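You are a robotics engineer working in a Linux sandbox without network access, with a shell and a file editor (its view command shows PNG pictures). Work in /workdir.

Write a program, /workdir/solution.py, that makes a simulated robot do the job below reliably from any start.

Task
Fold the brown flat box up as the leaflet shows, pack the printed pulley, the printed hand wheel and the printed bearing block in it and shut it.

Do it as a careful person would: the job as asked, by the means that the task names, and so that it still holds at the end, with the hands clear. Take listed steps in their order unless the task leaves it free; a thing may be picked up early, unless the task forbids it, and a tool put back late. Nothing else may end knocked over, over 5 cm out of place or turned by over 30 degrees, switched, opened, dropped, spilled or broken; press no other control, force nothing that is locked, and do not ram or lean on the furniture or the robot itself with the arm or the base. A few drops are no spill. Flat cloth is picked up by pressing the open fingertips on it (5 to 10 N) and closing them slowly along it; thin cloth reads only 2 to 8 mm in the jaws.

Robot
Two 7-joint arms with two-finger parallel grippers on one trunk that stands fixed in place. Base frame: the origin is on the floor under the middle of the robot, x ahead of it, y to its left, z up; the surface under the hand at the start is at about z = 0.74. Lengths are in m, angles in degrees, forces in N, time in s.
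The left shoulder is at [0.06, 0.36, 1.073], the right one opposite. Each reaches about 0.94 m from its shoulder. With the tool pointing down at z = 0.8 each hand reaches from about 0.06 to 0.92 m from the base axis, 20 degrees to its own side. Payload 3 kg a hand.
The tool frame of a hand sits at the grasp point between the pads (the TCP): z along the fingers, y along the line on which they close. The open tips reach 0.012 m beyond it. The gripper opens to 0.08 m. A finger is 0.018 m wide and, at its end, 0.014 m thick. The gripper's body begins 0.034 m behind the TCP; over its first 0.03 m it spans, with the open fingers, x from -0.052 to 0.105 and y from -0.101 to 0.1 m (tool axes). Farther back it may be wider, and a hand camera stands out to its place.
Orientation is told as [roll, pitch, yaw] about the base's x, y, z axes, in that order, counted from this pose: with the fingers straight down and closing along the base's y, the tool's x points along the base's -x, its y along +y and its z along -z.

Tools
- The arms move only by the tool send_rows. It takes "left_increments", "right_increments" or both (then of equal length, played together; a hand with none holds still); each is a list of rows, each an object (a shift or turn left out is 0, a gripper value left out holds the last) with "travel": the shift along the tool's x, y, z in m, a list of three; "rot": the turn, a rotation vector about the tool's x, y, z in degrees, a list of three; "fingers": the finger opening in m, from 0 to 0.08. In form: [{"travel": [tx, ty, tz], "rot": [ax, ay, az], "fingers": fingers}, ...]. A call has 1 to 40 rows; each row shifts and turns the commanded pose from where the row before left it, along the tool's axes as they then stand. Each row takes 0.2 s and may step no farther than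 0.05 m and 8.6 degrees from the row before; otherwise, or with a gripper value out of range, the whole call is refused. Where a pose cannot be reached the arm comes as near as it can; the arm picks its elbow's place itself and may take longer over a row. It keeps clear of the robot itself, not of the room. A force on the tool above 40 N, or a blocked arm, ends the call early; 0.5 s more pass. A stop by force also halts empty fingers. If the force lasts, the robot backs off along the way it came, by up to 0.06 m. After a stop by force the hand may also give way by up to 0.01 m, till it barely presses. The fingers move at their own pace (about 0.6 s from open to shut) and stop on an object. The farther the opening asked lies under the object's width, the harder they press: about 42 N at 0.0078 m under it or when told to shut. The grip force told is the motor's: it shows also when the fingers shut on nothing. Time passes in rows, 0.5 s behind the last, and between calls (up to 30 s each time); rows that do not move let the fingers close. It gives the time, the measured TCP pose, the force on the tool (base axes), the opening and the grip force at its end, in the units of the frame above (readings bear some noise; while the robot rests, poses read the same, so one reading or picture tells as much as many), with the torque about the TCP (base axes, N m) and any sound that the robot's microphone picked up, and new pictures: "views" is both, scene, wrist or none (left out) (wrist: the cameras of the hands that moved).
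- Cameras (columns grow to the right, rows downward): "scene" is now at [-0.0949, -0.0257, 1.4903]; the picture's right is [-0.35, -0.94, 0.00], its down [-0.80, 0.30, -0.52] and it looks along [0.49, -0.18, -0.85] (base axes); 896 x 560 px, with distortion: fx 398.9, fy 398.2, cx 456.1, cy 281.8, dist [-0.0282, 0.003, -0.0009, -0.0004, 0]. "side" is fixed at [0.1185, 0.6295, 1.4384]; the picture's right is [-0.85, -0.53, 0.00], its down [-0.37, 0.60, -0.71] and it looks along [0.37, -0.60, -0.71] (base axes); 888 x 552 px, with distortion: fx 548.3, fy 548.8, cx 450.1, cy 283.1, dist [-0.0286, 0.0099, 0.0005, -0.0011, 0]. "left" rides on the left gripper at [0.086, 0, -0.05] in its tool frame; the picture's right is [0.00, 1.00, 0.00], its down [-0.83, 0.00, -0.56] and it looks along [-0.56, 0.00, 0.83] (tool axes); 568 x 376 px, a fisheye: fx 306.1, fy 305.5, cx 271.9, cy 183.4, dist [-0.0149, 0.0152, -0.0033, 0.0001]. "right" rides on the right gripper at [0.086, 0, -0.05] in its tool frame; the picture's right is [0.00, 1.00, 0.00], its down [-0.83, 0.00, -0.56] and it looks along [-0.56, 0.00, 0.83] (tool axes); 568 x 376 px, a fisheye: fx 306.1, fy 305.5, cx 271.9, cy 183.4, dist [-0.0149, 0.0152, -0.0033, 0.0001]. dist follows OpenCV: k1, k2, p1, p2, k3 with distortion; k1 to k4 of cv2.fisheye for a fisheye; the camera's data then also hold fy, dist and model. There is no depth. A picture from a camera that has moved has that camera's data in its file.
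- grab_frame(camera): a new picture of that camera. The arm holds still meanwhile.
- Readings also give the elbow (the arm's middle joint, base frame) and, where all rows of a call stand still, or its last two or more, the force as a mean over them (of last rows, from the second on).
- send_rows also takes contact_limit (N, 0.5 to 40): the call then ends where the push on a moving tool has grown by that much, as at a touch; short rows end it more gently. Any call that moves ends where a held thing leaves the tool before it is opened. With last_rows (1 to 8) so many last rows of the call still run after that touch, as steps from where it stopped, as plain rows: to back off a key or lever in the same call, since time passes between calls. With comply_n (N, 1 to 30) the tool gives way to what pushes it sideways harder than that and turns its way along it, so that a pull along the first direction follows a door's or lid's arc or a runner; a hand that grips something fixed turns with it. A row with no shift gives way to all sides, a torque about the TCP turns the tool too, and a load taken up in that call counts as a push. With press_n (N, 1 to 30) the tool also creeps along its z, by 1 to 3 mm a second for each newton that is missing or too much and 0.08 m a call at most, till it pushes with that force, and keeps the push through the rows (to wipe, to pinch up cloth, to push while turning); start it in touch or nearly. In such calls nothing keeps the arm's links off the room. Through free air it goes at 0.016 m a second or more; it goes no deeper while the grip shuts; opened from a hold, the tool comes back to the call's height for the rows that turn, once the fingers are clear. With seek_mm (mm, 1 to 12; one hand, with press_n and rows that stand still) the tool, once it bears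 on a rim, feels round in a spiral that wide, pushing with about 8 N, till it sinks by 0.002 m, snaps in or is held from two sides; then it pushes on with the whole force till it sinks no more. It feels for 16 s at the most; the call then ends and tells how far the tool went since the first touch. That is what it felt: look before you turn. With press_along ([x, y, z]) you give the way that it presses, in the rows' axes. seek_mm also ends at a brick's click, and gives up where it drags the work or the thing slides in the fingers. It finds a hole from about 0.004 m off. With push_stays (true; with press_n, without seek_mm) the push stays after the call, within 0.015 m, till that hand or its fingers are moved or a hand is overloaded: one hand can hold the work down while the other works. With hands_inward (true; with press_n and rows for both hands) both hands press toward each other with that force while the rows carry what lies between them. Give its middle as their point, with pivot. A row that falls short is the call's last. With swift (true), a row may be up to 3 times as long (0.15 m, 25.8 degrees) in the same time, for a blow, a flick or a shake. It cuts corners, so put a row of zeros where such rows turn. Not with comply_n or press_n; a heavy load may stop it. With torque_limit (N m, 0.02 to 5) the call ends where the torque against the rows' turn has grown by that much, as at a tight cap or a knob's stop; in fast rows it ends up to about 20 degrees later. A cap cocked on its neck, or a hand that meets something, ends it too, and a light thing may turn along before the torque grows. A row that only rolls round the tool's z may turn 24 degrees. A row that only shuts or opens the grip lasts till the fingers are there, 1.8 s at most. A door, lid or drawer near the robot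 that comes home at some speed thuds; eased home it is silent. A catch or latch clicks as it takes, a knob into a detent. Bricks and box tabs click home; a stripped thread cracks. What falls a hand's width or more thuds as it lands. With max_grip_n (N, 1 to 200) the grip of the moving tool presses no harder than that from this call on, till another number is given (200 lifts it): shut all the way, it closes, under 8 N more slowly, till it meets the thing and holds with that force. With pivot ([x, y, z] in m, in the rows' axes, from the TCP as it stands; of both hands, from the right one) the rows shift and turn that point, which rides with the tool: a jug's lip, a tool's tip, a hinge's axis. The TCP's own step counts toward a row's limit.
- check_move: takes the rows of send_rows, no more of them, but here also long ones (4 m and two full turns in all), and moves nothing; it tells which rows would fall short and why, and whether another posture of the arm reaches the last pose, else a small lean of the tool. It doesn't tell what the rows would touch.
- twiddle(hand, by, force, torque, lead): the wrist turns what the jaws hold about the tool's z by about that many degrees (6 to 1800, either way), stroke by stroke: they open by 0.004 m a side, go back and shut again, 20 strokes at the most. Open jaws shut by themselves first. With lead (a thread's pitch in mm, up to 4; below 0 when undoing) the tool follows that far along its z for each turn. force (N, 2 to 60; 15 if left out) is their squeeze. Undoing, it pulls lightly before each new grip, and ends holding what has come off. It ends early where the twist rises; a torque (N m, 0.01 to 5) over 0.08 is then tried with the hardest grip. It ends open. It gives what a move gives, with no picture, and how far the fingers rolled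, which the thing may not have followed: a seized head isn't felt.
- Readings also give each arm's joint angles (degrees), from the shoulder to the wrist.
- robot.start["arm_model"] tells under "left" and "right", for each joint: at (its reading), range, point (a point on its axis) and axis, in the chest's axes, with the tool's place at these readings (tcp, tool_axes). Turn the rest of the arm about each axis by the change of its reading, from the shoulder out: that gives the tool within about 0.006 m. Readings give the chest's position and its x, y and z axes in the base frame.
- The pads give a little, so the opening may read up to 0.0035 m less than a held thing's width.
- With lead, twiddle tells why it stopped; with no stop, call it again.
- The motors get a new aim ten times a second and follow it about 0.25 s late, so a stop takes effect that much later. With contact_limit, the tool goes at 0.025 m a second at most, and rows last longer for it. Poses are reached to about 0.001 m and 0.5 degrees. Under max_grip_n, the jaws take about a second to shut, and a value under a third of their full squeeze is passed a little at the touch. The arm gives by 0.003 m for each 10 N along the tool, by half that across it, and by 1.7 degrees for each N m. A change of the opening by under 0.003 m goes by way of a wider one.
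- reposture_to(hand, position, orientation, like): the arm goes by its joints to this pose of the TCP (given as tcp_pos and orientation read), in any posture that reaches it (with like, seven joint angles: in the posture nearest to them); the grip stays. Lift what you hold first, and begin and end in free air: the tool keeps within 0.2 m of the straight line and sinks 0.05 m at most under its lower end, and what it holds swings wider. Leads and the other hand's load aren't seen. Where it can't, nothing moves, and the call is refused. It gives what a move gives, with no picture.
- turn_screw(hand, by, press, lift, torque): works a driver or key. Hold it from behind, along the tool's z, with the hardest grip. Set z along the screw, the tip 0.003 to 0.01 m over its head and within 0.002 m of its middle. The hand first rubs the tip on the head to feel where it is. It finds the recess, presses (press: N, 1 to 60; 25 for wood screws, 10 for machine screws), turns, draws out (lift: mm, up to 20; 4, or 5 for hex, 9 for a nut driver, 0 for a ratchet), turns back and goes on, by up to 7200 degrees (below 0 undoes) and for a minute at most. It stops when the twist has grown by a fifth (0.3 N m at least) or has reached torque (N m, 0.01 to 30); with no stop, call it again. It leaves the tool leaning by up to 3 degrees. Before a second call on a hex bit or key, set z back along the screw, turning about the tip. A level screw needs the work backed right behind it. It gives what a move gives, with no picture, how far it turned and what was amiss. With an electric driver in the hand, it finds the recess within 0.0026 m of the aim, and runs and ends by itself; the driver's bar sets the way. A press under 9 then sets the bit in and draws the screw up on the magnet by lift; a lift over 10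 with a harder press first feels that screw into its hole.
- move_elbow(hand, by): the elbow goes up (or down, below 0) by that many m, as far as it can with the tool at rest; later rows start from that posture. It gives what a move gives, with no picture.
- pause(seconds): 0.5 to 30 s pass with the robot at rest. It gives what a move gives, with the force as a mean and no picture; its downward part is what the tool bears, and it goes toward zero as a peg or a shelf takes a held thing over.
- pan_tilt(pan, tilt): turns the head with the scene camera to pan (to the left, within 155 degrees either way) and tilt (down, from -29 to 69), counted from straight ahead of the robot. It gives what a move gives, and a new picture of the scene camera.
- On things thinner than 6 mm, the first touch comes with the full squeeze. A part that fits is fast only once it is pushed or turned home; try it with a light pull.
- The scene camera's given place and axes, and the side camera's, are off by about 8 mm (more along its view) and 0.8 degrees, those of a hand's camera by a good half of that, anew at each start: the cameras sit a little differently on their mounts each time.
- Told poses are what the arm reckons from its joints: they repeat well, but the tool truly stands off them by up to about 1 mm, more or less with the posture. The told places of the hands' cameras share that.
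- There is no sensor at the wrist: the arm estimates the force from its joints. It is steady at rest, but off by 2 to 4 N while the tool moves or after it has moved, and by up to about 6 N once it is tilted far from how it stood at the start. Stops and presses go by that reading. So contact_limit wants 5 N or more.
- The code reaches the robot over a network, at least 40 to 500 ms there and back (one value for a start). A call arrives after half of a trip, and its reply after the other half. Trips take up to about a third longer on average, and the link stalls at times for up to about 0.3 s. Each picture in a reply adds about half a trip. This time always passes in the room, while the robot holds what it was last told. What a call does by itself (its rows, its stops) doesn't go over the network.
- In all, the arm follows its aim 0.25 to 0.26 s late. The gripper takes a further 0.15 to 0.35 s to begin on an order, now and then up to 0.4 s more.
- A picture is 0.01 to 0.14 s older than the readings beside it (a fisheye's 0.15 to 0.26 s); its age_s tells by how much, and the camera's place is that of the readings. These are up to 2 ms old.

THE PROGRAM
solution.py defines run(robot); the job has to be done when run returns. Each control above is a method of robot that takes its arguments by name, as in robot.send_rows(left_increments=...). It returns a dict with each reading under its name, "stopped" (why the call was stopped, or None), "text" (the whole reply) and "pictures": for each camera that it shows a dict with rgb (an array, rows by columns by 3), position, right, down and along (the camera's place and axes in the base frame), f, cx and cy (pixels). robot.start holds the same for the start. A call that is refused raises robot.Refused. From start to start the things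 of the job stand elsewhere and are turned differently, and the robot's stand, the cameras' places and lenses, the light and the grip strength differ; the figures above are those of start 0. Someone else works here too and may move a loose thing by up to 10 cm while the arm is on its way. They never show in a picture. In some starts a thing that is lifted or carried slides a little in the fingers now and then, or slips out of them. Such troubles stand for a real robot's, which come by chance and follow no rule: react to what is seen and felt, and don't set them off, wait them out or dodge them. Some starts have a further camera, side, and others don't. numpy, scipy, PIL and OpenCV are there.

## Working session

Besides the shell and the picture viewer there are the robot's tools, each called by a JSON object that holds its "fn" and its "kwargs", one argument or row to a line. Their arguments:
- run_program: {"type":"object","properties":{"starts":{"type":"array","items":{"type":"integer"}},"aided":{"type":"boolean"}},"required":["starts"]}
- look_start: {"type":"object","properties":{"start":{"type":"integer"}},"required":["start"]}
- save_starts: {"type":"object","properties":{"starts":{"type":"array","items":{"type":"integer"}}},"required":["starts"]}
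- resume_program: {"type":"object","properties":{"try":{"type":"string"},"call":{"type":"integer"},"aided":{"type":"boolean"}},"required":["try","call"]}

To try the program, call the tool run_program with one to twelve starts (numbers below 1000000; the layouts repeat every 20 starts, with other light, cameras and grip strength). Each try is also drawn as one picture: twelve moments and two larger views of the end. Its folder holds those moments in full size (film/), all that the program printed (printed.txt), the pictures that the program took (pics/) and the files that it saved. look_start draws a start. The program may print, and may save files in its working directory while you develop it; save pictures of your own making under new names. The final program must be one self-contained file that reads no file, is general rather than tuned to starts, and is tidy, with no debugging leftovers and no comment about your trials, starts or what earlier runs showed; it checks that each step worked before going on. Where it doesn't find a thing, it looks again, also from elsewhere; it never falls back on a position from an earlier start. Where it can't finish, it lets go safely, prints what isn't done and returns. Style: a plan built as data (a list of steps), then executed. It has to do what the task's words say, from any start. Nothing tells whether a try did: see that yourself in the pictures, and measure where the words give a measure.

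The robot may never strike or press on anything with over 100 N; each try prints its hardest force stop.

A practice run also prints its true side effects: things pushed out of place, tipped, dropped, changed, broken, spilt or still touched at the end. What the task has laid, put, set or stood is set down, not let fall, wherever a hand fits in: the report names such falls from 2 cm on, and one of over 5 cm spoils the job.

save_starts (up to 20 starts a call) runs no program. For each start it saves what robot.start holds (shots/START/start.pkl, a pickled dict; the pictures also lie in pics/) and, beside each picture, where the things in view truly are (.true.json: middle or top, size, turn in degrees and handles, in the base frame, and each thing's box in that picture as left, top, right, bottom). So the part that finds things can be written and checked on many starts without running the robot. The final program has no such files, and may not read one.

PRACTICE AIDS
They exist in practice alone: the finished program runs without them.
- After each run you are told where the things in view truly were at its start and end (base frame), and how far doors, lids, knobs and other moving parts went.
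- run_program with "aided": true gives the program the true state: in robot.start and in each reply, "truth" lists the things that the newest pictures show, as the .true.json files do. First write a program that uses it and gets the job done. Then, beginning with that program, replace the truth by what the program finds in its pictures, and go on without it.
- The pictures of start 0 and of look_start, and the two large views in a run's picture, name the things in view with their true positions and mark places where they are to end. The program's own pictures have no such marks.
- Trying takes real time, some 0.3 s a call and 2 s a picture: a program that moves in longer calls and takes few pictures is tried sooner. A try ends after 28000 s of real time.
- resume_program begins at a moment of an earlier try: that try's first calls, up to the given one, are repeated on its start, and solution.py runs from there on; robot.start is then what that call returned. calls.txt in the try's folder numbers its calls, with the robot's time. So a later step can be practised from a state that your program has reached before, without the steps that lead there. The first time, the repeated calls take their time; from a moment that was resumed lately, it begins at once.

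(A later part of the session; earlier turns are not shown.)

```bash
cd /workdir; cat dev/steps.py
```

```text
# ---------------------------------------------------------------- the box (its own frame)
DRY = False
CARD = 0.003
SIDE_X, SIDE_L, SIDE_Y = 0.0866, 0.0514, 0.0883
EAR_L = 0.058
WALL = 0.0525
END_Y = 0.0916
WING_X, WING_L = 0.082, 0.043
FLAP_Y, FLAP_L = 0.3157, 0.0423
GIVE = 0.00028              # m of give for each N
CLEAR = 0.13                # finger ends at this height pass over the folded tray
REST = {'left': pose(0.55, 0.5, 0.96, -90), 'right': pose(0.55, -0.3, 0.96, 90)}
POSTURE = {'left': [-16, 1, 0, 133, 0, 46, -106], 'right': [7, -1, 0, 136, 0, 45, -83]}
AWAY = {'left': 1, 'right': -1}
OTHER = {'left': 'right', 'right': 'left'}


class Panel:
    """A flat panel as one finger works on it: `crease` is the point of its crease in line with the finger."""

    def __init__(self, crease, outward, length, yaw, face=FINGER_Y):
        self.crease, self.outward = np.array(crease, float), np.array(outward, float)
        self.length, self.yaw, self.face = length, yaw, face

    def finger(self, out, up, lean=(0, 0)):
        """The hand with its foremost lower edge so far out from the crease and so high."""
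        p = pose(*(self.crease + self.outward * (out + self.face)), up, self.yaw, lean)
        return raised(p, corner_drop(p))


class Job:
    def __init__(self, robot):
        self.robot, self.arms = robot, Arms(robot)
        self.box = None

    # ---- moves in the box's frame
    def at(self, hand):
        return self.box.into(self.arms.aim[hand])

    def go(self, step=0.04, turn=8.0, options=None, tag='', **ways):
        ways = {hand: [self.box.out(p) for p in poses] for hand, poses in ways.items()}
        stopped = self.arms.move(ways, step, turn, **(options or {}))
        for _ in range(3):
            if stopped and 'left the tool' in stopped:
                report(self.arms, self.box, ways, 'SLID')
                stopped = self.arms.move({hand: poses[-1:] for hand, poses in ways.items()}, step, turn, **(options or {}))
        if tag or stopped:
            report(self.arms, self.box, ways, tag)
        if 'out of reach' in self.arms.last['text'] or (stopped and ('contact_limit' not in (options or {}) or '40 N' in stopped)):
            raise Trouble('a move was cut short')
        return stopped

    def over(self, hand, goal, height=CLEAR):
        """The way up, across and down to just above a pose."""
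        now = self.at(hand)
        top = max(height, goal[2])
        return [changed(now, z=max(now[2], top)), changed(goal, z=top), goal]

    def easy_yaw(self, hand, yaw):
        """Of a yaw and its opposite, the one nearer to the middle of the wrist's range, as the arm stands."""
        middle = self.at(hand)[3] - AWAY[hand] * (self.arms.joints(hand)[6] + 45)
        return middle + (yaw - middle + 90) % 180 - 90

    def rest_pose(self, hand):
        return self.box.into(REST[hand])

    def rest(self, *hands):
        """Takes the hands up and out of the way, and the arms back to their usual posture."""
        self.go(**{h: [changed(self.at(h), z=max(CLEAR, self.at(h)[2])), self.rest_pose(h)] for h in hands}, tag='rest')
        for h in hands:
            if np.abs(self.arms.joints(h) - POSTURE[h]).max() > 12:
                self.arms.reposture(h, REST[h], POSTURE[h])

    def felt(self, hand):
        """The force on a hand, in the box's axes."""
        force = self.arms.force(hand)
        return np.r_[force[:2] @ turn2(self.box.yaw), force[2]]

    def reached(self, hand):
        return self.box.into(self.arms.measured(hand))

    def loaded(self, hand, p, force):
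        """Where to aim so that the hand stands at p while this force acts on it."""
        R = turn2(self.box.yaw)
        give = self.arms.give(hand, np.r_[R @ force[:2], force[2]])
        return p - np.r_[give[:2] @ R, give[2], 0, 0, 0, 0]

    def pin(self, hand, spot, drag=(0, 0), newtons=26):
        """Presses the card on the table and keeps on pressing; drags on it against the other hand's push."""
        want = np.r_[-np.array(drag, float), newtons]
        self.arms.settle(hand)
        self.go(**{hand: [changed(spot, z=CARD + corner_drop(spot) + 0.002)]}, step=0.02)
        idle, touch = self.felt(hand), changed(spot, z=CARD + 0.5 * corner_drop(spot))
        way = [touch, self.loaded(hand, touch, 0.8 * want)]
        for _ in range(4):
            self.go(**{hand: way}, step=0.004, tag='pin')
            lack = want - (self.felt(hand) - idle)
            if np.abs(lack).max() < 3 or DRY:
                return
            way = [self.loaded(hand, way[-1], np.clip(lack, -9, 9))]
        if abs(lack[2]) > 7:
            raise Trouble('the card could not be held down')

    def feel_floor(self, hand, panel):
        """A height just clear of the table, from a light touch on the flat panel."""
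        spot = panel.finger(panel.length - 0.012, 0)
        self.go(**{hand: [changed(spot, z=CARD + 0.003)]}, step=0.015)
        self.arms.settle(hand)
        for depth in (0.0015, 0.003, 0.0045):
            self.go(**{hand: [changed(spot, z=CARD - depth)]}, step=0.0015, tag='feel')
            top = self.reached(hand)[2] + depth * DRY
            if top - (CARD - depth) > 0.0012:
                self.go(**{hand: [changed(spot, z=0.008)]})
                return top - CARD + 0.0005
        raise Trouble('no card under the fingers')

    def feel_rim(self, hand, panel, floor):
        """Comes down beside a panel and in until it touches; tells how far out its rim is."""
        outside = panel.length + 0.005
        self.go(**{hand: [panel.finger(outside, max(0.008, min(self.at(hand)[2], 0.04))), panel.finger(outside, floor + 0.0015)]}, step=0.015)
        self.arms.settle(hand)
        self.go(**{hand: [panel.finger(outside, floor)]}, step=0.001, tag='low')
        idle = self.felt(hand)
        for out in panel.length - np.arange(0, 0.0121, 0.002):
            self.go(**{hand: [panel.finger(out, floor)]}, step=0.0015, tag='rim')
            lag = (self.reached(hand) - self.at(hand))[:2] @ panel.outward
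            if lag / 0.0004 + (self.felt(hand) - idle)[:2] @ panel.outward > 5.5 or DRY:
                return out + lag
        raise Trouble('the rim of a panel was not felt')

    def bears(self, hand, outward):
        """Whether the hand is held back from moving inward."""
        lag = (self.reached(hand) - self.at(hand))[:2] @ outward
        return lag / 0.0004 + self.felt(hand)[:2] @ outward > 6 or DRY

    def lift_panel(self, hand, panel, floor, top=34, bite=11):
        """Lifts a flat panel by friction on its rim, so that it keeps a small angle."""
        for _ in range(4):
            shift = self.feel_rim(hand, panel, floor) - panel.length
            way = []
            for a in np.linspace(0, top, 7):
                p = panel.finger(shift + panel.length * cosd(a), floor + panel.length * sind(a))
                way.append(self.loaded(hand, p, np.r_[panel.outward * bite, -0.25 * bite * (a > 0)]))
            self.go(**{hand: way}, step=0.0025, tag='lift')
            held = self.bears(hand, panel.outward)
            self.go(**{hand: [panel.finger(panel.length + 0.008, panel.length * sind(top))]}, step=0.015, tag='off')
            if held:
                return
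        raise Trouble('a panel could not be lifted')

    def sweep_panel(self, hand, panel, floor, top, reach, lean=(0, 0), start=10, hold=6):
        """Pushes a lifted panel over and holds it there until the crease has set."""
        L = panel.length
        shift = self.feel_rim(hand, panel, floor) - L * cosd(start) if start < 20 else 0
        if abs(shift) > 0.008:
            raise Trouble('a panel is not where it was')
        way = []
        for a in np.linspace(start, top, int((top - start) / 10) + 2):
            if a < 90:
                out, up = L * cosd(a) + CARD / 2 * sind(a), np.clip(L * sind(a) - 0.008, floor + 0.001, reach)
                if start >= 20:
                    up = min(up, np.interp(a, [55, 88], [0.012, reach]))
                force = np.r_[panel.outward * np.interp(a, [20, 60], [10, 6]), np.interp(a, [20, 70], [-2, 0])]
            else:
                out, up = reach * cosd(a) + CARD / 2 * sind(a), CARD / 2 + reach * sind(a) - CARD / 2 * cosd(a)
                force = 0.2 / reach * np.r_[panel.outward * sind(a), -cosd(a)]
            p = panel.finger(shift + out, up, np.array(lean) * np.interp(out, [0.01, 0.035], [1, 0]))
            way.append((a, self.loaded(hand, p, force)))
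        self.go(**{hand: [p for a, p in way]}, step=0.007, tag='sweep')
        if hold:
            self.arms.pause(hold)
        self.go(**{hand: [p for a, p in way[::-1] if a >= 70] + [panel.finger(L + 0.008, reach + 0.005)]}, step=0.015, tag='back')

    def fold_panel(self, hand, panel, top, reach, lean=(0, 0), hold=6):
        floor = self.feel_floor(hand, panel)
        self.lift_panel(hand, panel, floor)
        self.sweep_panel(hand, panel, floor, top, reach, lean, hold=hold)

    def fold_side(self, sx, hand):
        holder, s = OTHER[hand], AWAY[hand]
        hold = pose(-sx * 0.025, -s * 0.045, 0.03, 0, (-sx * 12, -s * 18))
        start = pose(sx * (SIDE_X + SIDE_L + 0.02), s * 0.018, 0.06, -s * 90)
        self.go(**{holder: self.over(holder, hold), hand: self.over(hand, changed(start, y=s * 0.04, z=0.1))}, tag='over')
        self.pin(holder, hold)
        self.go(**{hand: [start]})
        self.lift_panel(hand, (sx * SIDE_X, s * 0.018), (sx, 0), SIDE_L, 36, -s * 90)
        self.sweep_panel(hand, (sx * SIDE_X, s * 0.066), (sx, 0), SIDE_L, 10, 150, 0.041, -s * 90, (0, s * 11))
        self.rest(holder, hand)

    def shift_box(self, goal, hand, angle):
        """Takes the box by its near side and slides it to a new place."""
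        r = 0.027
        grip = pose(-SIDE_X - r * cosd(angle), 0.04, CARD / 2 + r * sind(angle), -AWAY[hand] * 90, (angle - 90, 0), 0.035)
        above = grip + np.array([-0.06 * cosd(angle), 0, 0.06, 0, 0, 0, 0])
        self.go(**{hand: self.over(hand, above)}, tag='over')
        self.arms.settle(hand)
        self.go(**{hand: [grip]}, step=0.02, tag='down')
        self.go(**{hand: [changed(grip, jaws=0)]}, tag='grip')
        self.box = goal
        self.go(**{hand: [changed(grip, jaws=0)]}, step=0.012, turn=3, tag='slide')
        self.go(**{hand: [grip]}, tag='open')
        self.go(**{hand: [above, changed(above, z=CLEAR)]}, tag='up')

    def fold_ear(self, hand, sx, side_angle=81, top=152):
        """Takes an ear in the jaws and turns it about its crease."""
        s, r, h = AWAY[hand], 0.045, 0.030
        up = np.array([sx * cosd(side_angle), 0, sind(side_angle)])
        out = np.array([sx * sind(side_angle), 0, -cosd(side_angle)])
        root = np.array([sx * SIDE_X, s * SIDE_Y, CARD / 2]) + h * up
        sense = sx * s
        self.go(**{hand: self.over(hand, pose(root[0], root[1], 0.1, self.easy_yaw(hand, -s * 90) if 0 else self.at(hand)[3], jaws=0.03), 0.1)})
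        first = self.easy_yaw(hand, 90 + sense * top / 2) - sense * top / 2

        def grip(a, jaws, lift=0.0):
            p = root + r * (np.array([0, s * cosd(a), 0]) - out * sind(a)) + lift * up
            return pose(*p, first + sense * a, (sx * (90 - side_angle), 0), jaws)

        self.go(**{hand: self.over(hand, grip(0, 0.03, 0.05), 0.09)})
        self.arms.settle(hand)
        snap(self.robot, hand)
        self.go(**{hand: [grip(0, 0.03)]}, step=0.02)
        self.go(**{hand: [grip(0, 0.001)]}, tag='grip')
        for a0, a1 in ((0, 16), (16, 48), (48, 96), (96, 136), (136, top)):
            self.go(**{hand: [grip(a, 0.001) for a in np.linspace(a0, a1, int(np.ceil((a1 - a0) / 8)) + 1)[1:]]}, turn=8.2, tag='ear%d' % a1)
            log('   torque', np.round(self.arms.last[hand + '_ft_torque'], 2))
        self.arms.pause(5)
        self.go(**{hand: [grip(a, 0.001) for a in np.linspace(top, 92, 9)[1:]]}, tag='back')
        self.go(**{hand: [grip(92, 0.025)]}, tag='open')
        self.go(**{hand: [grip(92, 0.025, 0.055)]}, step=0.02, tag='up')

    def fold_ears(self, hand):
        holder, s = OTHER[hand], AWAY[hand]
        hold = pose(0, 0.21 if s < 0 else -0.17, 0.03, s * 90, jaws=0.07)
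        self.go(**{holder: self.over(holder, hold)})
        self.pin(holder, hold, 24)
        for sx in (-1, 1):
            self.fold_ear(hand, sx)
        self.rest(holder, hand)

    def peek(self, hand, x=0.0, y=0.0, z=0.2, yaw=None):
        yaw = -AWAY[hand] * 90 if yaw is None else yaw
        p = pose(x, y, z, yaw, jaws=0.08)
        p[:2] -= axes_of(p)[:2, 0] * -0.07
        self.go(**{hand: self.over(hand, p)})
        snap(self.robot, hand, tag='peek')
        report(self.arms, self.box, [hand], 'peek')

    def bite(self, hand, finger, length, outward, force):
        """Brings the fingers down beside a flat panel and against its rim; tells where rim and table were found."""
        floor = self.feel_table(hand, finger(length - 0.022, 0)) + 0.0007
        if DRY: floor = 0.0007
        self.go(**{hand: [finger(length - 0.022, 0.008), finger(length + 0.004, 0.008), finger(length + 0.004, floor + 0.0015)]}, step=0.015)
        self.arms.settle(hand)
        self.go(**{hand: [finger(length + 0.004, floor)]}, step=0.001, tag='low')
        shift = 0.001
        for _ in range(4):
            self.go(**{hand: [finger(length + shift - GIVE * force, floor)]}, step=0.0012, tag='bite')
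            lack = force - self.push(hand, outward)
            if abs(lack) < 2:
                break
            shift -= GIVE * lack
        return shift, floor

    def fold_front(self):
        hold = pose(-0.035, 0.048, 0.03, -90, (12, 8))
        chain = 0.107
        self.go(left=self.over('left', hold), right=self.over('right', pose(0, -0.19, 0.06, 0)), tag='over')
        self.pin('left', hold, 28)

        def roller(y, z, lean=0, jaws=0.0):
            """The hand with the lower edge of its inner pad at y, z."""
            return pose(0, y - jaws / 2 * cosd(lean), z - jaws / 2 * sind(lean), 0, (0, -lean), jaws)

        def finger(u, z, lean=0, jaws=0.0):
            """The same with that finger's foremost lower edge so far out from the crease and so high."""
            return roller(-END_Y - u - FINGER_Y * cosd(lean), z - FINGER_Y * sind(lean), lean, jaws)

        shift, floor = self.bite('right', finger, chain, np.array([0, -1]), 7)
        self.go(right=[finger(u + shift, z + floor) for u, z in lift_way(chain, 30, GIVE * 7)], step=0.003, tag='lift')
        self.arms.pause(3)
        self.go(right=[finger(u + shift, z + floor) for u, z in lift_way(chain, 30, GIVE * 7)[::-1][1:-1]] + [finger(chain + 0.004, 0.01), finger(chain + 0.004, floor + 0.0015)], step=0.01, tag='off')
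        self.arms.settle('right')
        self.go(right=[finger(chain + 0.004, floor), finger(chain + shift - 0.002, floor)], step=0.0015, tag='bite2')

        def spiral(a):
            r = np.interp(a, [0, 20, 45, 60, 100], [0.105, 0.101, 0.095, 0.092, 0.089]) + shift
            return finger(r * cosd(a), floor + r * sind(a), np.interp(a, [30, 90], [0, 25]), 0.024 * (a > 65))

        for group in ((5, 10, 15, 20, 25, 30, 40, 50), (60, 70), (80, 90, 100)):
            self.go(right=[spiral(a) for a in group], step=0.005, tag='raise%d' % group[-1])
        self.roll_front(hold, roller)

    def roll_front(self, hold, roller):
        for y, z in ((-0.077, 0.074), (-0.0705, 0.067), (-0.078, 0.062), (-0.076, 0.055), (-0.0745, 0.049)):
            self.go(right=[roller(y, z, 25, 0.024)], step=0.004, tag='roll')
        self.go(left=[changed(hold, z=0.02), changed(hold, y=0.062, z=0.07), changed(hold, y=0.1, z=CLEAR)], step=0.015, tag='unpin')
        self.rest('left')
        self.wipe_front(roller)

    def wipe_front(self, roller):
        for y, z, lean, jaws in ((-0.0625, 0.047, 25, 0.036), (-0.060, 0.038, 12, 0.036), (-0.0586, 0.026, 0, 0.036), (-0.0646, 0.017, 0, 0.03), (-0.0726, 0.012, 0, 0.022), (-0.089, 0.012, 0, 0)):
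            self.go(right=[roller(y, z, lean, jaws)], step=0.004, tag='wipe')
        self.arms.pause(1); report(self.arms, self.box, ['right'])
        self.go(right=[roller(-0.089, 0.006)], step=0.002, tag='press')
        snap(self.robot, 'right')
        self.go(right=[roller(-0.06, 0.014, 0, 0.06)], tag='open')
        self.go(right=[roller(-0.06, 0.1, 0, 0.06)], step=0.02, tag='up')

    def pack(self, name, spot):
        part = T.things[name]
        xy, yaw = self.box.local(part['centre'][:2]), part['yaw'] - self.box.yaw
        yaw = wrap(2 * yaw) / 2 if 'block' in name else 0
        grip = pose(*xy, 0.009, yaw, jaws=0.078)
        self.go(right=self.over('right', changed(grip, z=0.04), 0.1), tag='over')
        self.arms.settle('right')
        self.go(right=[grip], step=0.015)
        self.go(right=[changed(grip, jaws=0)], tag='grip')
        width = self.arms.width('right')
        down = pose(*spot, 0.0125, 0)
        self.go(right=self.over('right', changed(down, z=0.025), 0.08), step=0.03, tag='carry')
        self.go(right=[down], step=0.004, tag='set')
        self.go(right=[changed(down, jaws=width + 0.012)], tag='open')
        self.go(right=[changed(down, jaws=width + 0.012, z=0.09)], step=0.025, tag='up')

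    def slide_tray(self, goal):
        grip = pose(0, -0.088, 0.025, 0, jaws=0.035)
        self.go(right=self.over('right', grip, 0.09), step=0.03)
        self.go(right=[changed(grip, jaws=0)], tag='grip')
        self.box = goal
        self.go(right=[changed(grip, jaws=0)], step=0.015, turn=3, tag='slide')
        self.go(right=[grip], tag='open')
        self.go(right=[changed(grip, z=0.09)], tag='up')

    def fold_far_wing(self, top):
        hold, wing = pose(-0.018, 0.205, 0.03, 90, (-18, -8)), Panel((WING_X, 0.276), (1, 0), WING_L, -90)
        start = wing.finger(WING_L + 0.006, 0.04)
        self.go(right=self.over('right', hold), left=self.over('left', changed(start, y=0.33, z=0.1)), tag='over')
        self.pin('right', hold, (5, 0))
        self.go(left=[start])
        self.fold_panel('left', wing, top, 0.034, (0, 14))
        self.rest('left', 'right')

    def fold_near_wing(self, top):
        hold, wing = pose(0.014, 0.285, 0.03, 0, (14, 18)), Panel((-WING_X, 0.211), (-1, 0), WING_L, 90)
        start = wing.finger(WING_L + 0.006, 0.04)
        self.go(left=self.over('left', hold), right=self.over('right', changed(start, y=0.18, z=0.1)), tag='over')
        self.pin('left', hold, (-5, 0))
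        self.go(right=[start])
        self.fold_panel('right', wing, 68, 0.030, hold=2)
        wide = changed(hold, x=0.03, y=0.302)
        self.go(left=[changed(hold, z=0.015), changed(wide, z=0.015)], step=0.015)
        self.pin('left', wide, (-3, 0), 28)
        self.go(right=[changed(wing.finger(WING_L + 0.008, 0.01), y=0.214)])
        self.sweep_panel('right', Panel((-WING_X, 0.214), (-1, 0), WING_L, 90), 0.004, top, 0.035, (0, -18), start=25)
        self.rest('left', 'right')

    def fold_flap(self, top):
        hold, flap = pose(0.025, 0.207, 0.03, 90, (0, -5)), Panel((-0.028, FLAP_Y), (0, 1), FLAP_L, 0)
        start = flap.finger(FLAP_L + 0.008, 0.06)
        self.go(right=self.over('right', hold), left=self.over('left', start), tag='over')
        self.pin('right', hold, (0, 4))
        floor = self.feel_floor('left', flap)
        self.lift_panel('left', flap, floor)
        pushed = Panel((0, FLAP_Y), (0, 1), FLAP_L, -90, FINGER_X)
        self.go(left=[changed(start, y=start[1] + 0.02, z=0.1), pushed.finger(FLAP_L + 0.02, 0.1), pushed.finger(FLAP_L + 0.008, 0.03)])
        self.sweep_panel('left', pushed, floor + 0.001, top, 0.032, (0, 20))
        self.rest('left', 'right')

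    def press_front(self, newtons=14):
        """Holds the tray down by the top of its front wall."""
        spot = pose(0, -0.081, WALL + 0.003, 90, (0, -35))
        spot = raised(spot, 0.5 * corner_drop(spot))
        self.go(right=[raised(spot, 0.008)], step=0.02)
        self.arms.settle('right')
        self.go(right=[spot, self.loaded('right', spot, np.array([0, 0, newtons]))], step=0.003, tag='press')

    def raise_lid(self, flap=64, top=72):
        reach = FLAP_Y - END_Y

        def grip(a, jaws, up=0.022):
            lean = 90 - flap - 0.72 * a
            return pose(0, END_Y + reach * cosd(a) + up * sind(lean), CARD / 2 + reach * sind(a) + up * cosd(lean), 0, (0, lean), jaws)

        self.go(right=self.over('right', pose(0, -0.081, 0.08, 90, (0, -35))), left=self.over('left', grip(0, 0.036, 0.065)), tag='over')
        self.press_front()
        self.arms.settle('left')
        self.go(left=[grip(0, 0.036)], step=0.02)
        self.go(left=[grip(0, 0.0)], tag='grip')
        self.go(left=[grip(a, 0) for a in np.linspace(0, top, 13)[1:]], step=0.015, tag='raise')
        self.arms.pause(3)
        self.go(left=[grip(a, 0) for a in np.linspace(top, 26, 5)[1:]], step=0.025, tag='back')
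        self.go(left=[grip(26, 0.036)], tag='open')
        self.go(left=[grip(26, 0.036, 0.065)], tag='up')

    def lean_lid(self):
        reach = FLAP_Y - END_Y

        def pusher(y, z, lean, jaws):
            """The hand with the lower outer edge of its foremost finger at y, z."""
            span = FINGER_Y + jaws / 2
            return pose(0, y + span * cosd(lean), z - span * sind(lean), 0, (0, lean), jaws)

        behind = pusher(END_Y + reach + 0.01, 0.06, 32, 0)
        self.go(left=[changed(behind, z=self.at('left')[2]), behind], tag='behind')
        way = [pusher(END_Y + reach * cosd(a), reach * sind(a) - np.interp(a, [50, 90], [0.008, 0.03]), np.interp(a, [40, 90], [32, 42]), 0.08 * (a > 65))
               for a in (18, 24, 30, 36, 43, 50, 60)]
        self.go(left=way, step=0.012, tag='bw')
        way = [pusher(END_Y + reach * cosd(60), reach * sind(60) - 0.0135, 36, j) for j in np.arange(0.01, 0.081, 0.01)]
        way += [pusher(END_Y + reach * cosd(a), reach * sind(a) - np.interp(a, [50, 90], [0.008, 0.03]), np.interp(a, [40, 90], [32, 42]), 0.08) for a in (70, 80, 90)]
        self.go(left=way, step=0.012, tag='bw')
        for a, s in ((80, 0.13), (70, 0.115), (60, 0.10), (50, 0.09), (45, 0.085)):
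            self.go(left=[pusher(END_Y - s * cosd(a) + CARD / 2 * sind(a), WALL + s * sind(a) + CARD / 2 * cosd(a), 44, 0.08)], step=0.008, tag='lid%d' % a)
        self.go(left=[self.astride(40)], step=0.005, tag='astride')

    def astride(self, a, low=0.040):
        """The open hand with one finger behind the back wall and the other on the lid, which stands open by this angle."""
        back = np.array([END_Y + CARD / 2, low])
        hinge = np.array([END_Y + CARD / 2 * sind(a), WALL + CARD / 2 * cosd(a)])
        along = np.array([-cosd(a), sind(a)])
        ahead = (back - hinge) @ along
        front = hinge + along * (ahead + np.sqrt(0.08 ** 2 - (back - hinge) @ (back - hinge) + ahead ** 2))
        lean = np.degrees(np.arctan2(front[1] - back[1], back[0] - front[0]))
        return pose(0, *(back + front) / 2, 0, (0, lean), 0.08)

    def tuck_flap(self):
        def tucker(y, z=0.065):
            return pose(0, y - FINGER_X * cosd(18), z - FINGER_X * sind(18), 90, (0, -18))

        now = self.at('right')
        self.go(right=[raised(now, 0.012), changed(now, y=-0.15, z=0.07), tucker(-0.135)], step=0.02, tag='leave')
        self.arms.settle('right')
        for a in (30, 24, 19):
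            self.go(left=[self.loaded('left', self.astride(a), np.array([0, 0.5, 3]))], step=0.004, turn=2, tag='lid%d' % a)
        snap(self.robot, 'right')
        for y in (-0.1, -0.09, -0.078):
            self.go(right=[tucker(y)], step=0.004, tag='tuck')
        for a in (16, 12):
            self.go(left=[self.loaded('left', self.astride(a), np.array([0, 0.5, 6]))], step=0.002, turn=1, tag='lid%d' % a)
        self.go(right=[tucker(-0.12)], step=0.01, tag='out')
        snap(self.robot, 'right')
        for a in (8, 4, 0, -2):
            self.go(left=[self.loaded('left', self.astride(a), np.array([0, 0.5, 6]))], step=0.002, turn=1, tag='lid%d' % a)
```

```bash
cd /workdir; cat dev/vision.py; cat dev/vis.py; cat dev/shots.py; cat dev/dbg.py; cat dev/build.sh; cat dev/show.sh
```

```text
# ---------------------------------------------------------------- the box
# Its own frame: the origin is the middle of its floor, y points to the lid's end, x away from the robot.

CARD = 0.003
WALL = 0.0525                               # height of the creases on top of the walls
SIDE_X, SIDE_Y, SIDE_L = 0.0866, 0.0883, 0.0514
END_Y, LID_Y, ROLL_Y = 0.0916, 0.1426, 0.1495
FRONT_L = 0.107                             # front wall, wall top and inner wall in a row
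WING_X, WING_L = 0.082, 0.043
FLAP_Y, FLAP_L = 0.3157, 0.0423


def strip(half, y0, y1, half1=None):
    return [(-half, y0), (half, y0), (half1 or half, y1), (-(half1 or half), y1)]


def panel_table():
    """Name -> (parent, a point of the crease, outward direction, outline), all in the flat blank."""
    panels = {'floor': (None, None, None, strip(SIDE_X, -END_Y, END_Y)),
              'front': ('floor', (0, -END_Y), (0, -1), strip(0.084, -END_Y, -LID_Y)),
              'top': ('front', (0, -LID_Y), (0, -1), strip(0.084, -LID_Y, -ROLL_Y)),
              'inner': ('top', (0, -ROLL_Y), (0, -1), strip(0.082, -ROLL_Y, -0.1985)),
              'back': ('floor', (0, END_Y), (0, 1), strip(0.084, END_Y, LID_Y)),
              'lid': ('back', (0, LID_Y), (0, 1), strip(WING_X, LID_Y, FLAP_Y)),
              'flap': ('lid', (0, FLAP_Y), (0, 1), strip(0.077, FLAP_Y, FLAP_Y + FLAP_L, 0.065))}
    side = [(SIDE_X, -SIDE_Y), (SIDE_X + SIDE_L, -SIDE_Y), (SIDE_X + SIDE_L, SIDE_Y), (SIDE_X, SIDE_Y)]
    ear = [(0.0895, SIDE_Y), (0.136, SIDE_Y), (0.136, 0.128), (0.126, 0.1465), (0.0895, 0.1465)]
    wing = [(WING_X, 0.148), (0.092, 0.151), (0.102, 0.158), (0.111, 0.168), (0.119, 0.181), (WING_X + WING_L, 0.197),
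            (WING_X + WING_L, 0.293), (WING_X, 0.309)]
    for where, sx in (('near', -1), ('far', 1)):
        panels[where + ' side'] = ('floor', (sx * SIDE_X, 0), (sx, 0), [(sx * x, y) for x, y in side])
        panels[where + ' wing'] = ('lid', (sx * WING_X, 0), (sx, 0), [(sx * x, y) for x, y in wing])
        for end, sy in (('front', -1), ('back', 1)):
            panels[f'{where} {end} ear'] = (where + ' side', (0, sy * SIDE_Y), (0, sy), [(sx * x, sy * y) for x, y in ear])
    return panels


PANELS = panel_table()


def along_outline(outline, gap=0.004):
    """Points on the two faces of a panel along its outline."""
    corners = np.array(outline + outline[:1], float)
    flat = np.vstack([np.linspace(a, b, max(1, round(np.linalg.norm(b - a) / gap)), endpoint=False)
                      for a, b in zip(corners, corners[1:])])
    return np.stack([np.c_[flat, np.full(len(flat), z)] for z in (0, CARD)])


RIMS = {name: along_outline(panel[3]) for name, panel in PANELS.items()}


def folded(box, angles):
    """The outlines of all panels in the base frame: name -> [face, point, xyz]."""
    places, rims = {None: (Rotation.from_euler('z', box.yaw, degrees=True).as_matrix(), np.r_[box.xy, TABLE_Z])}, {}
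    for name, (parent, crease, outward, _) in PANELS.items():
        R, t = places[parent]
        if angles.get(name):
            Q = Rotation.from_rotvec(np.array([outward[1], -outward[0], 0]) * angles[name], degrees=True).as_matrix()
            pivot = np.r_[crease, CARD / 2]
            R, t = R @ Q, t + R @ (pivot - Q @ pivot)
        places[name] = R, t
        rims[name] = RIMS[name] @ R.T + t
    return rims


# ---------------------------------------------------------------- pictures

MOUNT_SPREAD = {'scene': np.r_[0.008, 0.008, 0.014, np.radians([0.8] * 3)],
                'right': np.r_[[0.005] * 3, np.radians([0.5] * 3)]}


class Picture:
    """A picture with its camera. Colours are told against the table's, which takes the light's cast out."""

    def __init__(self, camera, data, mounts, around):
        self.camera, self.data, self.mounts = camera, data, mounts
        self.shape = data['rgb'].shape[:2]
        light = np.log(cv2.GaussianBlur(data['rgb'].astype(np.float32), (0, 0), 0.6) + 4)
        self.colour = np.dstack([light[..., 0] - light[..., 2], light[..., 1] - light[..., 2], light[..., 1]])
        near = self.flatten(self.colour, Grid(np.add(around, -0.3), np.add(around, 0.3), 0.006)).reshape(-1, 3)
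        near = near[np.isfinite(near[:, 0])]
        if len(near) < 200:
            raise Trouble('the table is out of view')
        table = near[near[:, 0] < np.percentile(near[:, 0], 25)]
        for _ in range(3):
            table = near[(np.abs(near - np.median(table, axis=0)) < [0.07, 0.05, 0.4]).all(axis=1)]
        self.colour -= np.median(table, axis=0)

    def project(self, points, mount=None):
        data, mount = self.data, self.mounts[self.camera] if mount is None else mount
        seen = (points - data['position']) @ np.array([data['right'], data['down'], data['along']]).T
        x, y, z = np.moveaxis((seen - mount[:3]) @ Rotation.from_rotvec(mount[3:]).as_matrix(), -1, 0)
        k = data['dist']
        if data['model'] == 'fisheye':
            r = np.hypot(x, y) + 1e-9
            t = np.minimum(np.arctan2(r, z), 1.5)
            scale = t * np.polyval([k[3], k[2], k[1], k[0], 1], t * t) / r
            u, v = x * scale, y * scale
        else:
            a, b = x / np.maximum(z, 0.05), y / np.maximum(z, 0.05)
            r2 = np.minimum(a * a + b * b, 4)
            scale = np.polyval([k[4], k[1], k[0], 1], r2)
            u = a * scale + 2 * k[2] * a * b + k[3] * (r2 + 2 * a * a)
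            v = b * scale + k[2] * (r2 + 2 * b * b) + 2 * k[3] * a * b
        return np.stack([data['f'] * u + data['cx'], data['fy'] * v + data['cy']], axis=-1)

    @staticmethod
    def sample(layer, pixels, outside=np.nan):
        pixels = pixels.astype(np.float32)
        return cv2.remap(layer, pixels[..., 0], pixels[..., 1], cv2.INTER_LINEAR, borderValue=(outside,) * 3)

    def flatten(self, layer, grid, z=0.0):
        """A layer of the picture as seen from straight above, on a level at this height."""
        return self.sample(layer, self.project(np.dstack([grid.xy, np.full(grid.xy.shape[:2], TABLE_Z + z)])))

    def cardness(self):
        """From -1 on the table to 1 on card; 0 on what is too gaudy for either."""
        warm, green = self.colour[..., 0], self.colour[..., 1]
        return np.clip(warm / 0.15 - 2.3, -1, 1) * (np.abs(green - 0.6 * warm) < 0.2) * (warm < 1.3)

    def cover(self, rims):
        """Where the panels hide the table."""
        mask = np.zeros(self.shape, np.uint8)
        for rim in rims.values():
            faces = np.round(self.project(rim) * 16).astype(np.int32)
            for outline in (faces[0], faces[1], faces.mean(axis=0).astype(np.int32)):
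                cv2.fillPoly(mask, [outline], 1, shift=4)
        return mask.astype(np.float32)

    def edges(self, rims, search):
        """Measures the edge of the card wherever the model has one against the table.

        Gives the model's points (as indices), the outward directions, the measured places along these, and how
        many points were tried."""
        points = np.concatenate(list(rims.values()), axis=1)
        ahead = np.concatenate([np.roll(rim, -1, axis=1) for rim in rims.values()], axis=1)
        faces = self.project(points)
        tangent = self.project(ahead[0]) - faces[0]
        length = np.linalg.norm(tangent, axis=1)
        index = np.tile(np.flatnonzero(length > 0.6), 2)
        tangent = tangent[index] / length[index, None]
        normal = tangent[:, ::-1] * [1, -1] * np.repeat([1, -1], len(index) // 2)[:, None]
        face = (((faces[1] - faces[0])[index] * normal).sum(axis=1) > 0).astype(int)
        pixel = faces[face, index]
        beyond = pixel[:, None] + normal[:, None] * np.array([1.8, 3.5, 6])[:, None]
        free = (self.sample(self.cover(rims), beyond, 1) < 0.25).all(axis=1)
        index, face, pixel, normal, tangent = (a[free] for a in (index, face, pixel, normal, tangent))
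        if not len(index):
            return (face, index), normal, np.zeros(0), 0
        distance = np.linalg.norm(points[0].mean(axis=0) - self.data['position'])
        reach = max(2, round(search * self.data['f'] / distance))
        steps = np.arange(-2 * reach - 7, 2 * reach + 8) / 2
        line = pixel[:, None] + normal[:, None] * steps[:, None]
        warm = np.mean([self.sample(self.colour[..., 0], line + tangent[:, None] * s) for s in (-1, 0, 1)], axis=0)
        windows = np.lib.stride_tricks.sliding_window_view(np.clip(np.nan_to_num(warm, nan=0.3), -0.1, 0.65), 15, axis=1)
        inside, outside = windows[..., :4].mean(axis=2), windows[..., -4:].mean(axis=2)
        best = (windows[..., :7].mean(axis=2) - windows[..., -7:].mean(axis=2)).argmax(axis=1)
        rows = np.arange(len(best))
        inside, outside, window = inside[rows, best], outside[rows, best], windows[rows, best]
        share = (window[:, 3:-3] - outside[:, None]) / np.maximum(inside - outside, 0.1)[:, None]
        offset = steps[best + 7] + (share.sum(axis=1) - 4.5) / 2
        good = (inside > 0.4) & (outside < 0.16) & (np.abs(offset) < reach + 1)
        return (face[good], index[good]), normal[good], ((pixel * normal).sum(axis=1) + offset)[good], len(good)


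class Grid:
    """Squares on the table: rows run along x, columns along y."""

    def __init__(self, low, high, size):
        self.size = size
        self.x, self.y = (np.arange(a, b, size) for a, b in zip(low, high))
        self.xy = np.stack(np.meshgrid(self.x, self.y, indexing='ij'), axis=-1)


def search_box(picture, angles):
    """Where on the whole table the box's shape covers the most card."""
    grid = Grid((-0.2, -0.8), (1.3, 1.0), 0.006)
    card = np.nan_to_num(picture.flatten(picture.cardness(), grid))
    half, best = 64, (-np.inf, None)
    for yaw in range(-180, 180, 4):
        shape = np.zeros((2 * half + 1,) * 2, np.uint8)
        for rim in folded(Frame(0, 0, yaw), angles).values():
            cv2.fillPoly(shape, [np.round(rim[0, :, 1::-1] / grid.size + half).astype(np.int32)], 1)
        weights = 2.0 * shape - cv2.dilate(shape, np.ones((7, 7), np.uint8))
        _, score, _, (column, row) = cv2.minMaxLoc(cv2.matchTemplate(card, weights.astype(np.float32), cv2.TM_CCORR))
        if score > best[0]:
            best = score, Frame(*grid.xy[row + half, column + half], yaw)
    return best[1]


def scan_angle(pictures, box, angles, name):
    """The angle of one panel at which the box covers the most card and the least table."""
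    cards = [picture.cardness() for picture in pictures]

    def score(angle):
        rims = folded(box, {**angles, name: angle})
        return sum((picture.cover(rims) * card).sum() for picture, card in zip(pictures, cards))

    return float(max(range(0, 111, 5), key=score))


def fit_box(pictures, box, angles, loose, calibrate=False, searches=(0.02, 0.012, 0.006, 0.003, 0.003)):
    """Fits the box's place and the angles in `loose` (name -> spread) to the edges of the card.

    With `calibrate` it also corrects the cameras' mounts. Gives the place, the angles and the share of the
    outline that was found where the fit has it."""
    cameras = sorted({picture.camera for picture in pictures}) if calibrate else []
    mounts = pictures[0].mounts
    values = np.concatenate([box.xy, [box.yaw], [angles.get(name, 0) for name in loose]] + [mounts[c] for c in cameras])
    prior = np.r_[values[:3 + len(loose)], np.zeros(6 * len(cameras))]
    spread = np.concatenate([[0.05, 0.05, 10], list(loose.values())] + [MOUNT_SPREAD[c] for c in cameras])

    def unpack(v):
        return Frame(*v[:3]), {**angles, **dict(zip(loose, v[3:]))}, {**mounts, **dict(zip(cameras, v[3 + len(loose):].reshape(-1, 6)))}

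    def misfit(v):
        place, bent, mount = unpack(v)
        points = np.concatenate(list(folded(place, bent).values()), axis=1)
        return np.concatenate([(picture.project(points[index], mount[picture.camera]) * normal).sum(axis=1) - edge
                               for picture, (index, normal, edge, _) in zip(pictures, found)])

    for search in searches:
        found = [picture.edges(folded(*unpack(values)[:2]), search) for picture in pictures]
        errors = misfit(values)
        slopes = np.stack([(misfit(values + 0.01 * step) - errors) / 0.01 for step in np.diag(spread)], axis=1)
        change = np.zeros(len(values))
        for scale in (4, 2, 1):
            weights = 0.3 / (1 + ((errors + slopes @ change) / (scale * (0.3 + 100 * search))) ** 2)
            change = -np.linalg.solve(slopes.T * weights @ slopes + np.eye(len(values)),
                                      slopes.T * weights @ errors + (values - prior) / spread)
        values = values + change * spread
        mounts.update(unpack(values)[2])
    share = (np.abs(misfit(values)) < 1.2).sum() / max(1, sum(f[3] for f in found))
    return *unpack(values)[:2], share
"""offline helpers"""
import sys,pickle,glob,json,time; sys.path.insert(0,'/workdir/dev')
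exec(open('/workdir/dev/core.py').read()+open('/workdir/dev/vision.py').read())
from shots import *
from montage import montage
def load(f):
    p=pickle.load(open(f,'rb')); return (p,None) if isinstance(p,dict) else p
def draw(pic,box,angles,scale=2,search=0.003,crop=True):
    im=cv2.resize(pic.data['rgb'][...,::-1],None,fx=scale,fy=scale,interpolation=cv2.INTER_CUBIC); rims=folded(box,angles)
    for r in rims.values():
        for u in pic.project(r[1]): cv2.circle(im,tuple(np.round((u+.5)*scale-.5).astype(int)),0,(255,0,0),-1)
    idx,n,e,_=pic.edges(rims,search); P=np.concatenate(list(rims.values()),1); u=pic.project(P[idx]); d=e-(u*n).sum(1)
    for q,dd in zip(u+n*d[:,None],d): cv2.circle(im,tuple(np.round((q+.5)*scale-.5).astype(int)),1,(0,255,0) if abs(dd)<1.2 else (0,0,255),-1)
    if crop:
        a=pic.project(P[0]); lo=np.maximum(a.min(0)-25,0)*scale; hi=(a.max(0)+25)*scale; im=im[int(lo[1]):int(hi[1]),int(lo[0]):int(hi[0])]
    return im
def new_mounts(): return {'scene':np.zeros(6),'right':np.zeros(6),'left':np.zeros(6)}
MOUNT_SPREAD['left']=MOUNT_SPREAD['right']
def fm(m): return '[%s | %s]'%(' '.join('%.1f'%x for x in m[:3]*1000),' '.join('%.2f'%x for x in np.degrees(m[3:])))
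import json,glob,pickle
def things(n):
    T={}
    for f in glob.glob(f'/workdir/shots/{n}/pics/*.true.json'):
        for t in json.load(open(f))['things']: T[t['name']]=t
    return T
def start(n): return pickle.load(open(f'/workdir/shots/{n}/start.pkl','rb'))

# ---- development add-on
import pickle, json
LOG=open('log.txt','a'); JL=open('joints.jsonl','a'); TXT=open('text.txt','a')
def log(*a): print(*a,file=LOG,flush=True)
def f4(v): return '['+' '.join('%.1f'%(x*1000) for x in v)+']'
def f1(v): return '['+' '.join('%.0f'%x for x in v)+']'
SHORT={'right side':'Rs','left side':'Ls','right back ear':'Rbe','left back ear':'Lbe','right front ear':'Rfe','left front ear':'Lfe','front wall':'fw','wall top':'top','inner wall':'in','back wall':'bw','lid':'lid','lid flap':'flap','right lid wing':'Rw','left lid wing':'Lw'}
class Truth:
    def __init__(s): s.ang={}; s.things={}; s.shown={}; s.n=0; s.calls=globals().get('CALL0',0); s.job=None
    def take(s,r):
        for t in r.get('truth',[]):
            n=t['name']; s.things[n]=t
            if n.startswith('brown flat box ') and 'now' in t: s.ang[SHORT[n[15:]]]=t['now']
    def frame(s):
        b=s.things['brown flat box']; c=np.array(b['centre'][:2]); yaw=b['yaw']
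        return Frame(c[0],c[1],yaw)
    def news(s,fr):
        A=dict(s.ang)
        if 'brown flat box' in s.things:
            b=s.things['brown flat box']; A['box']='%s y%.0f t%s'%(f1(np.r_[fr.local(b['centre'][:2]),b['centre'][2]-.741]*1000),b['yaw']-fr.yaw,b['tilt'])
        out=[]
        for k,v in sorted(A.items()):
            o=s.shown.get(k,0.0)
            if (v!=o) if k=='box' else abs(v-o)>0.7: out.append('%s=%s'%(k,v if k=='box' else '%.0f'%v)); s.shown[k]=v
        return ' '.join(out)
T=Truth()
class Spy:
    """wraps the robot: counts calls, keeps truth"""
    def __init__(s,r): s._r=r; s.start=r.start; s.Refused=r.Refused; T.take(r.start)
    def __getattr__(s,k):
        f=getattr(s._r,k)
        def g(**kw):
            r=f(**kw); T.calls+=1; T.take(r); print('--',T.calls,k,[x for x in r if not x.startswith(('left_','right_'))],'\n'+r['text'],file=TXT,flush=True)
            print(json.dumps({k:v for k,v in r.items() if k.startswith(('left_','right_','clock'))}|{'call':T.calls,'ang':T.ang,'aim':{h:v.tolist() for h,v in T.job.arms.aim.items()} if T.job else None,'frame':[*T.job.box.xy,T.job.box.yaw] if T.job and T.job.box else None,'box':T.things.get('brown flat box')}),file=JL,flush=True)
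            return r
        return g
def report(arms,fr,hands,tag=''):
    known=('clock','left_','right_','chest','head','left joints','right joints','stops so far','the force on the tool changed by as much')
    extra=[l[:110] for l in arms.last['text'].split('\n') if l and not l.startswith(known)]
    s=''
    for h in hands:
        m=fr.into(arms.measured(h)); e=m-fr.into(arms.aim[h]); F=arms.force(h); F=np.r_[F[:2]@turn2(fr.yaw),F[2]]
        s+=' %s%s e%s F%s'%(h[0].upper(),f4(m[:3]),f4(e[:3]),f1(F))+(' w%.1f'%(m[6]*1000) if m[6]>0.001 else '')+(' rot%s'%f1(e[3:6]) if abs(e[3:6]).max()>1.5 else '')
    log('c%d t%.0f'%(T.calls,arms.last['clock']),tag+s,'STOP' if arms.last['stopped'] else '',*extra,'|',T.news(fr))
def snap(robot,*cams,tag=''):
    for cam in cams:
        try: r=robot.grab_frame(camera=cam)
        except robot.Refused: continue
        pic=r['pictures'][cam]
        if pic is None: continue
        cv2.imwrite('v%02d_%s_%s.png'%(T.n,cam,tag),pic['rgb'][...,::-1]); pickle.dump((pic,r.get('truth')),open('v%02d_%s_%s.pkl'%(T.n,cam,tag),'wb')); T.n+=1

def begin(robot):
    robot=Spy(robot); j=Job(robot); T.job=j
    if 'AIM0' in globals():
        j.arms.aim={h:np.array(v) for h,v in AIM0.items()}; j.box=Frame(*FRAME0)
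    return robot,j
#!/bin/bash
# build.sh eN [run call] : with run+call, embeds the aims of that moment and numbers calls from there
cd /workdir
python3 - "$2" "$3" > /tmp/head.py <<'P'
import sys,json,glob
if sys.argv[1]:
    print('CALL0=%s'%sys.argv[2])
    for l in open(glob.glob('runs/%s_*'%sys.argv[1])[0]+'/joints.jsonl'):
        j=json.loads(l)
        if j['call']==int(sys.argv[2]) and j.get('aim'): print('AIM0=%r\nFRAME0=%r'%(j['aim'],j['frame']))
P
cat /tmp/head.py dev/core.py dev/dbg.py dev/steps.py dev/$1.py > solution.py; python3 -m py_compile solution.py
#!/bin/bash
# show.sh [run] : log + montage of v*.png of the newest (or given) run
R=${1:-$(ls -d runs/* | sort | tail -1)}
cut -c1-230 $R/log.txt; tail -5 $R/printed.txt | cut -c1-300
```

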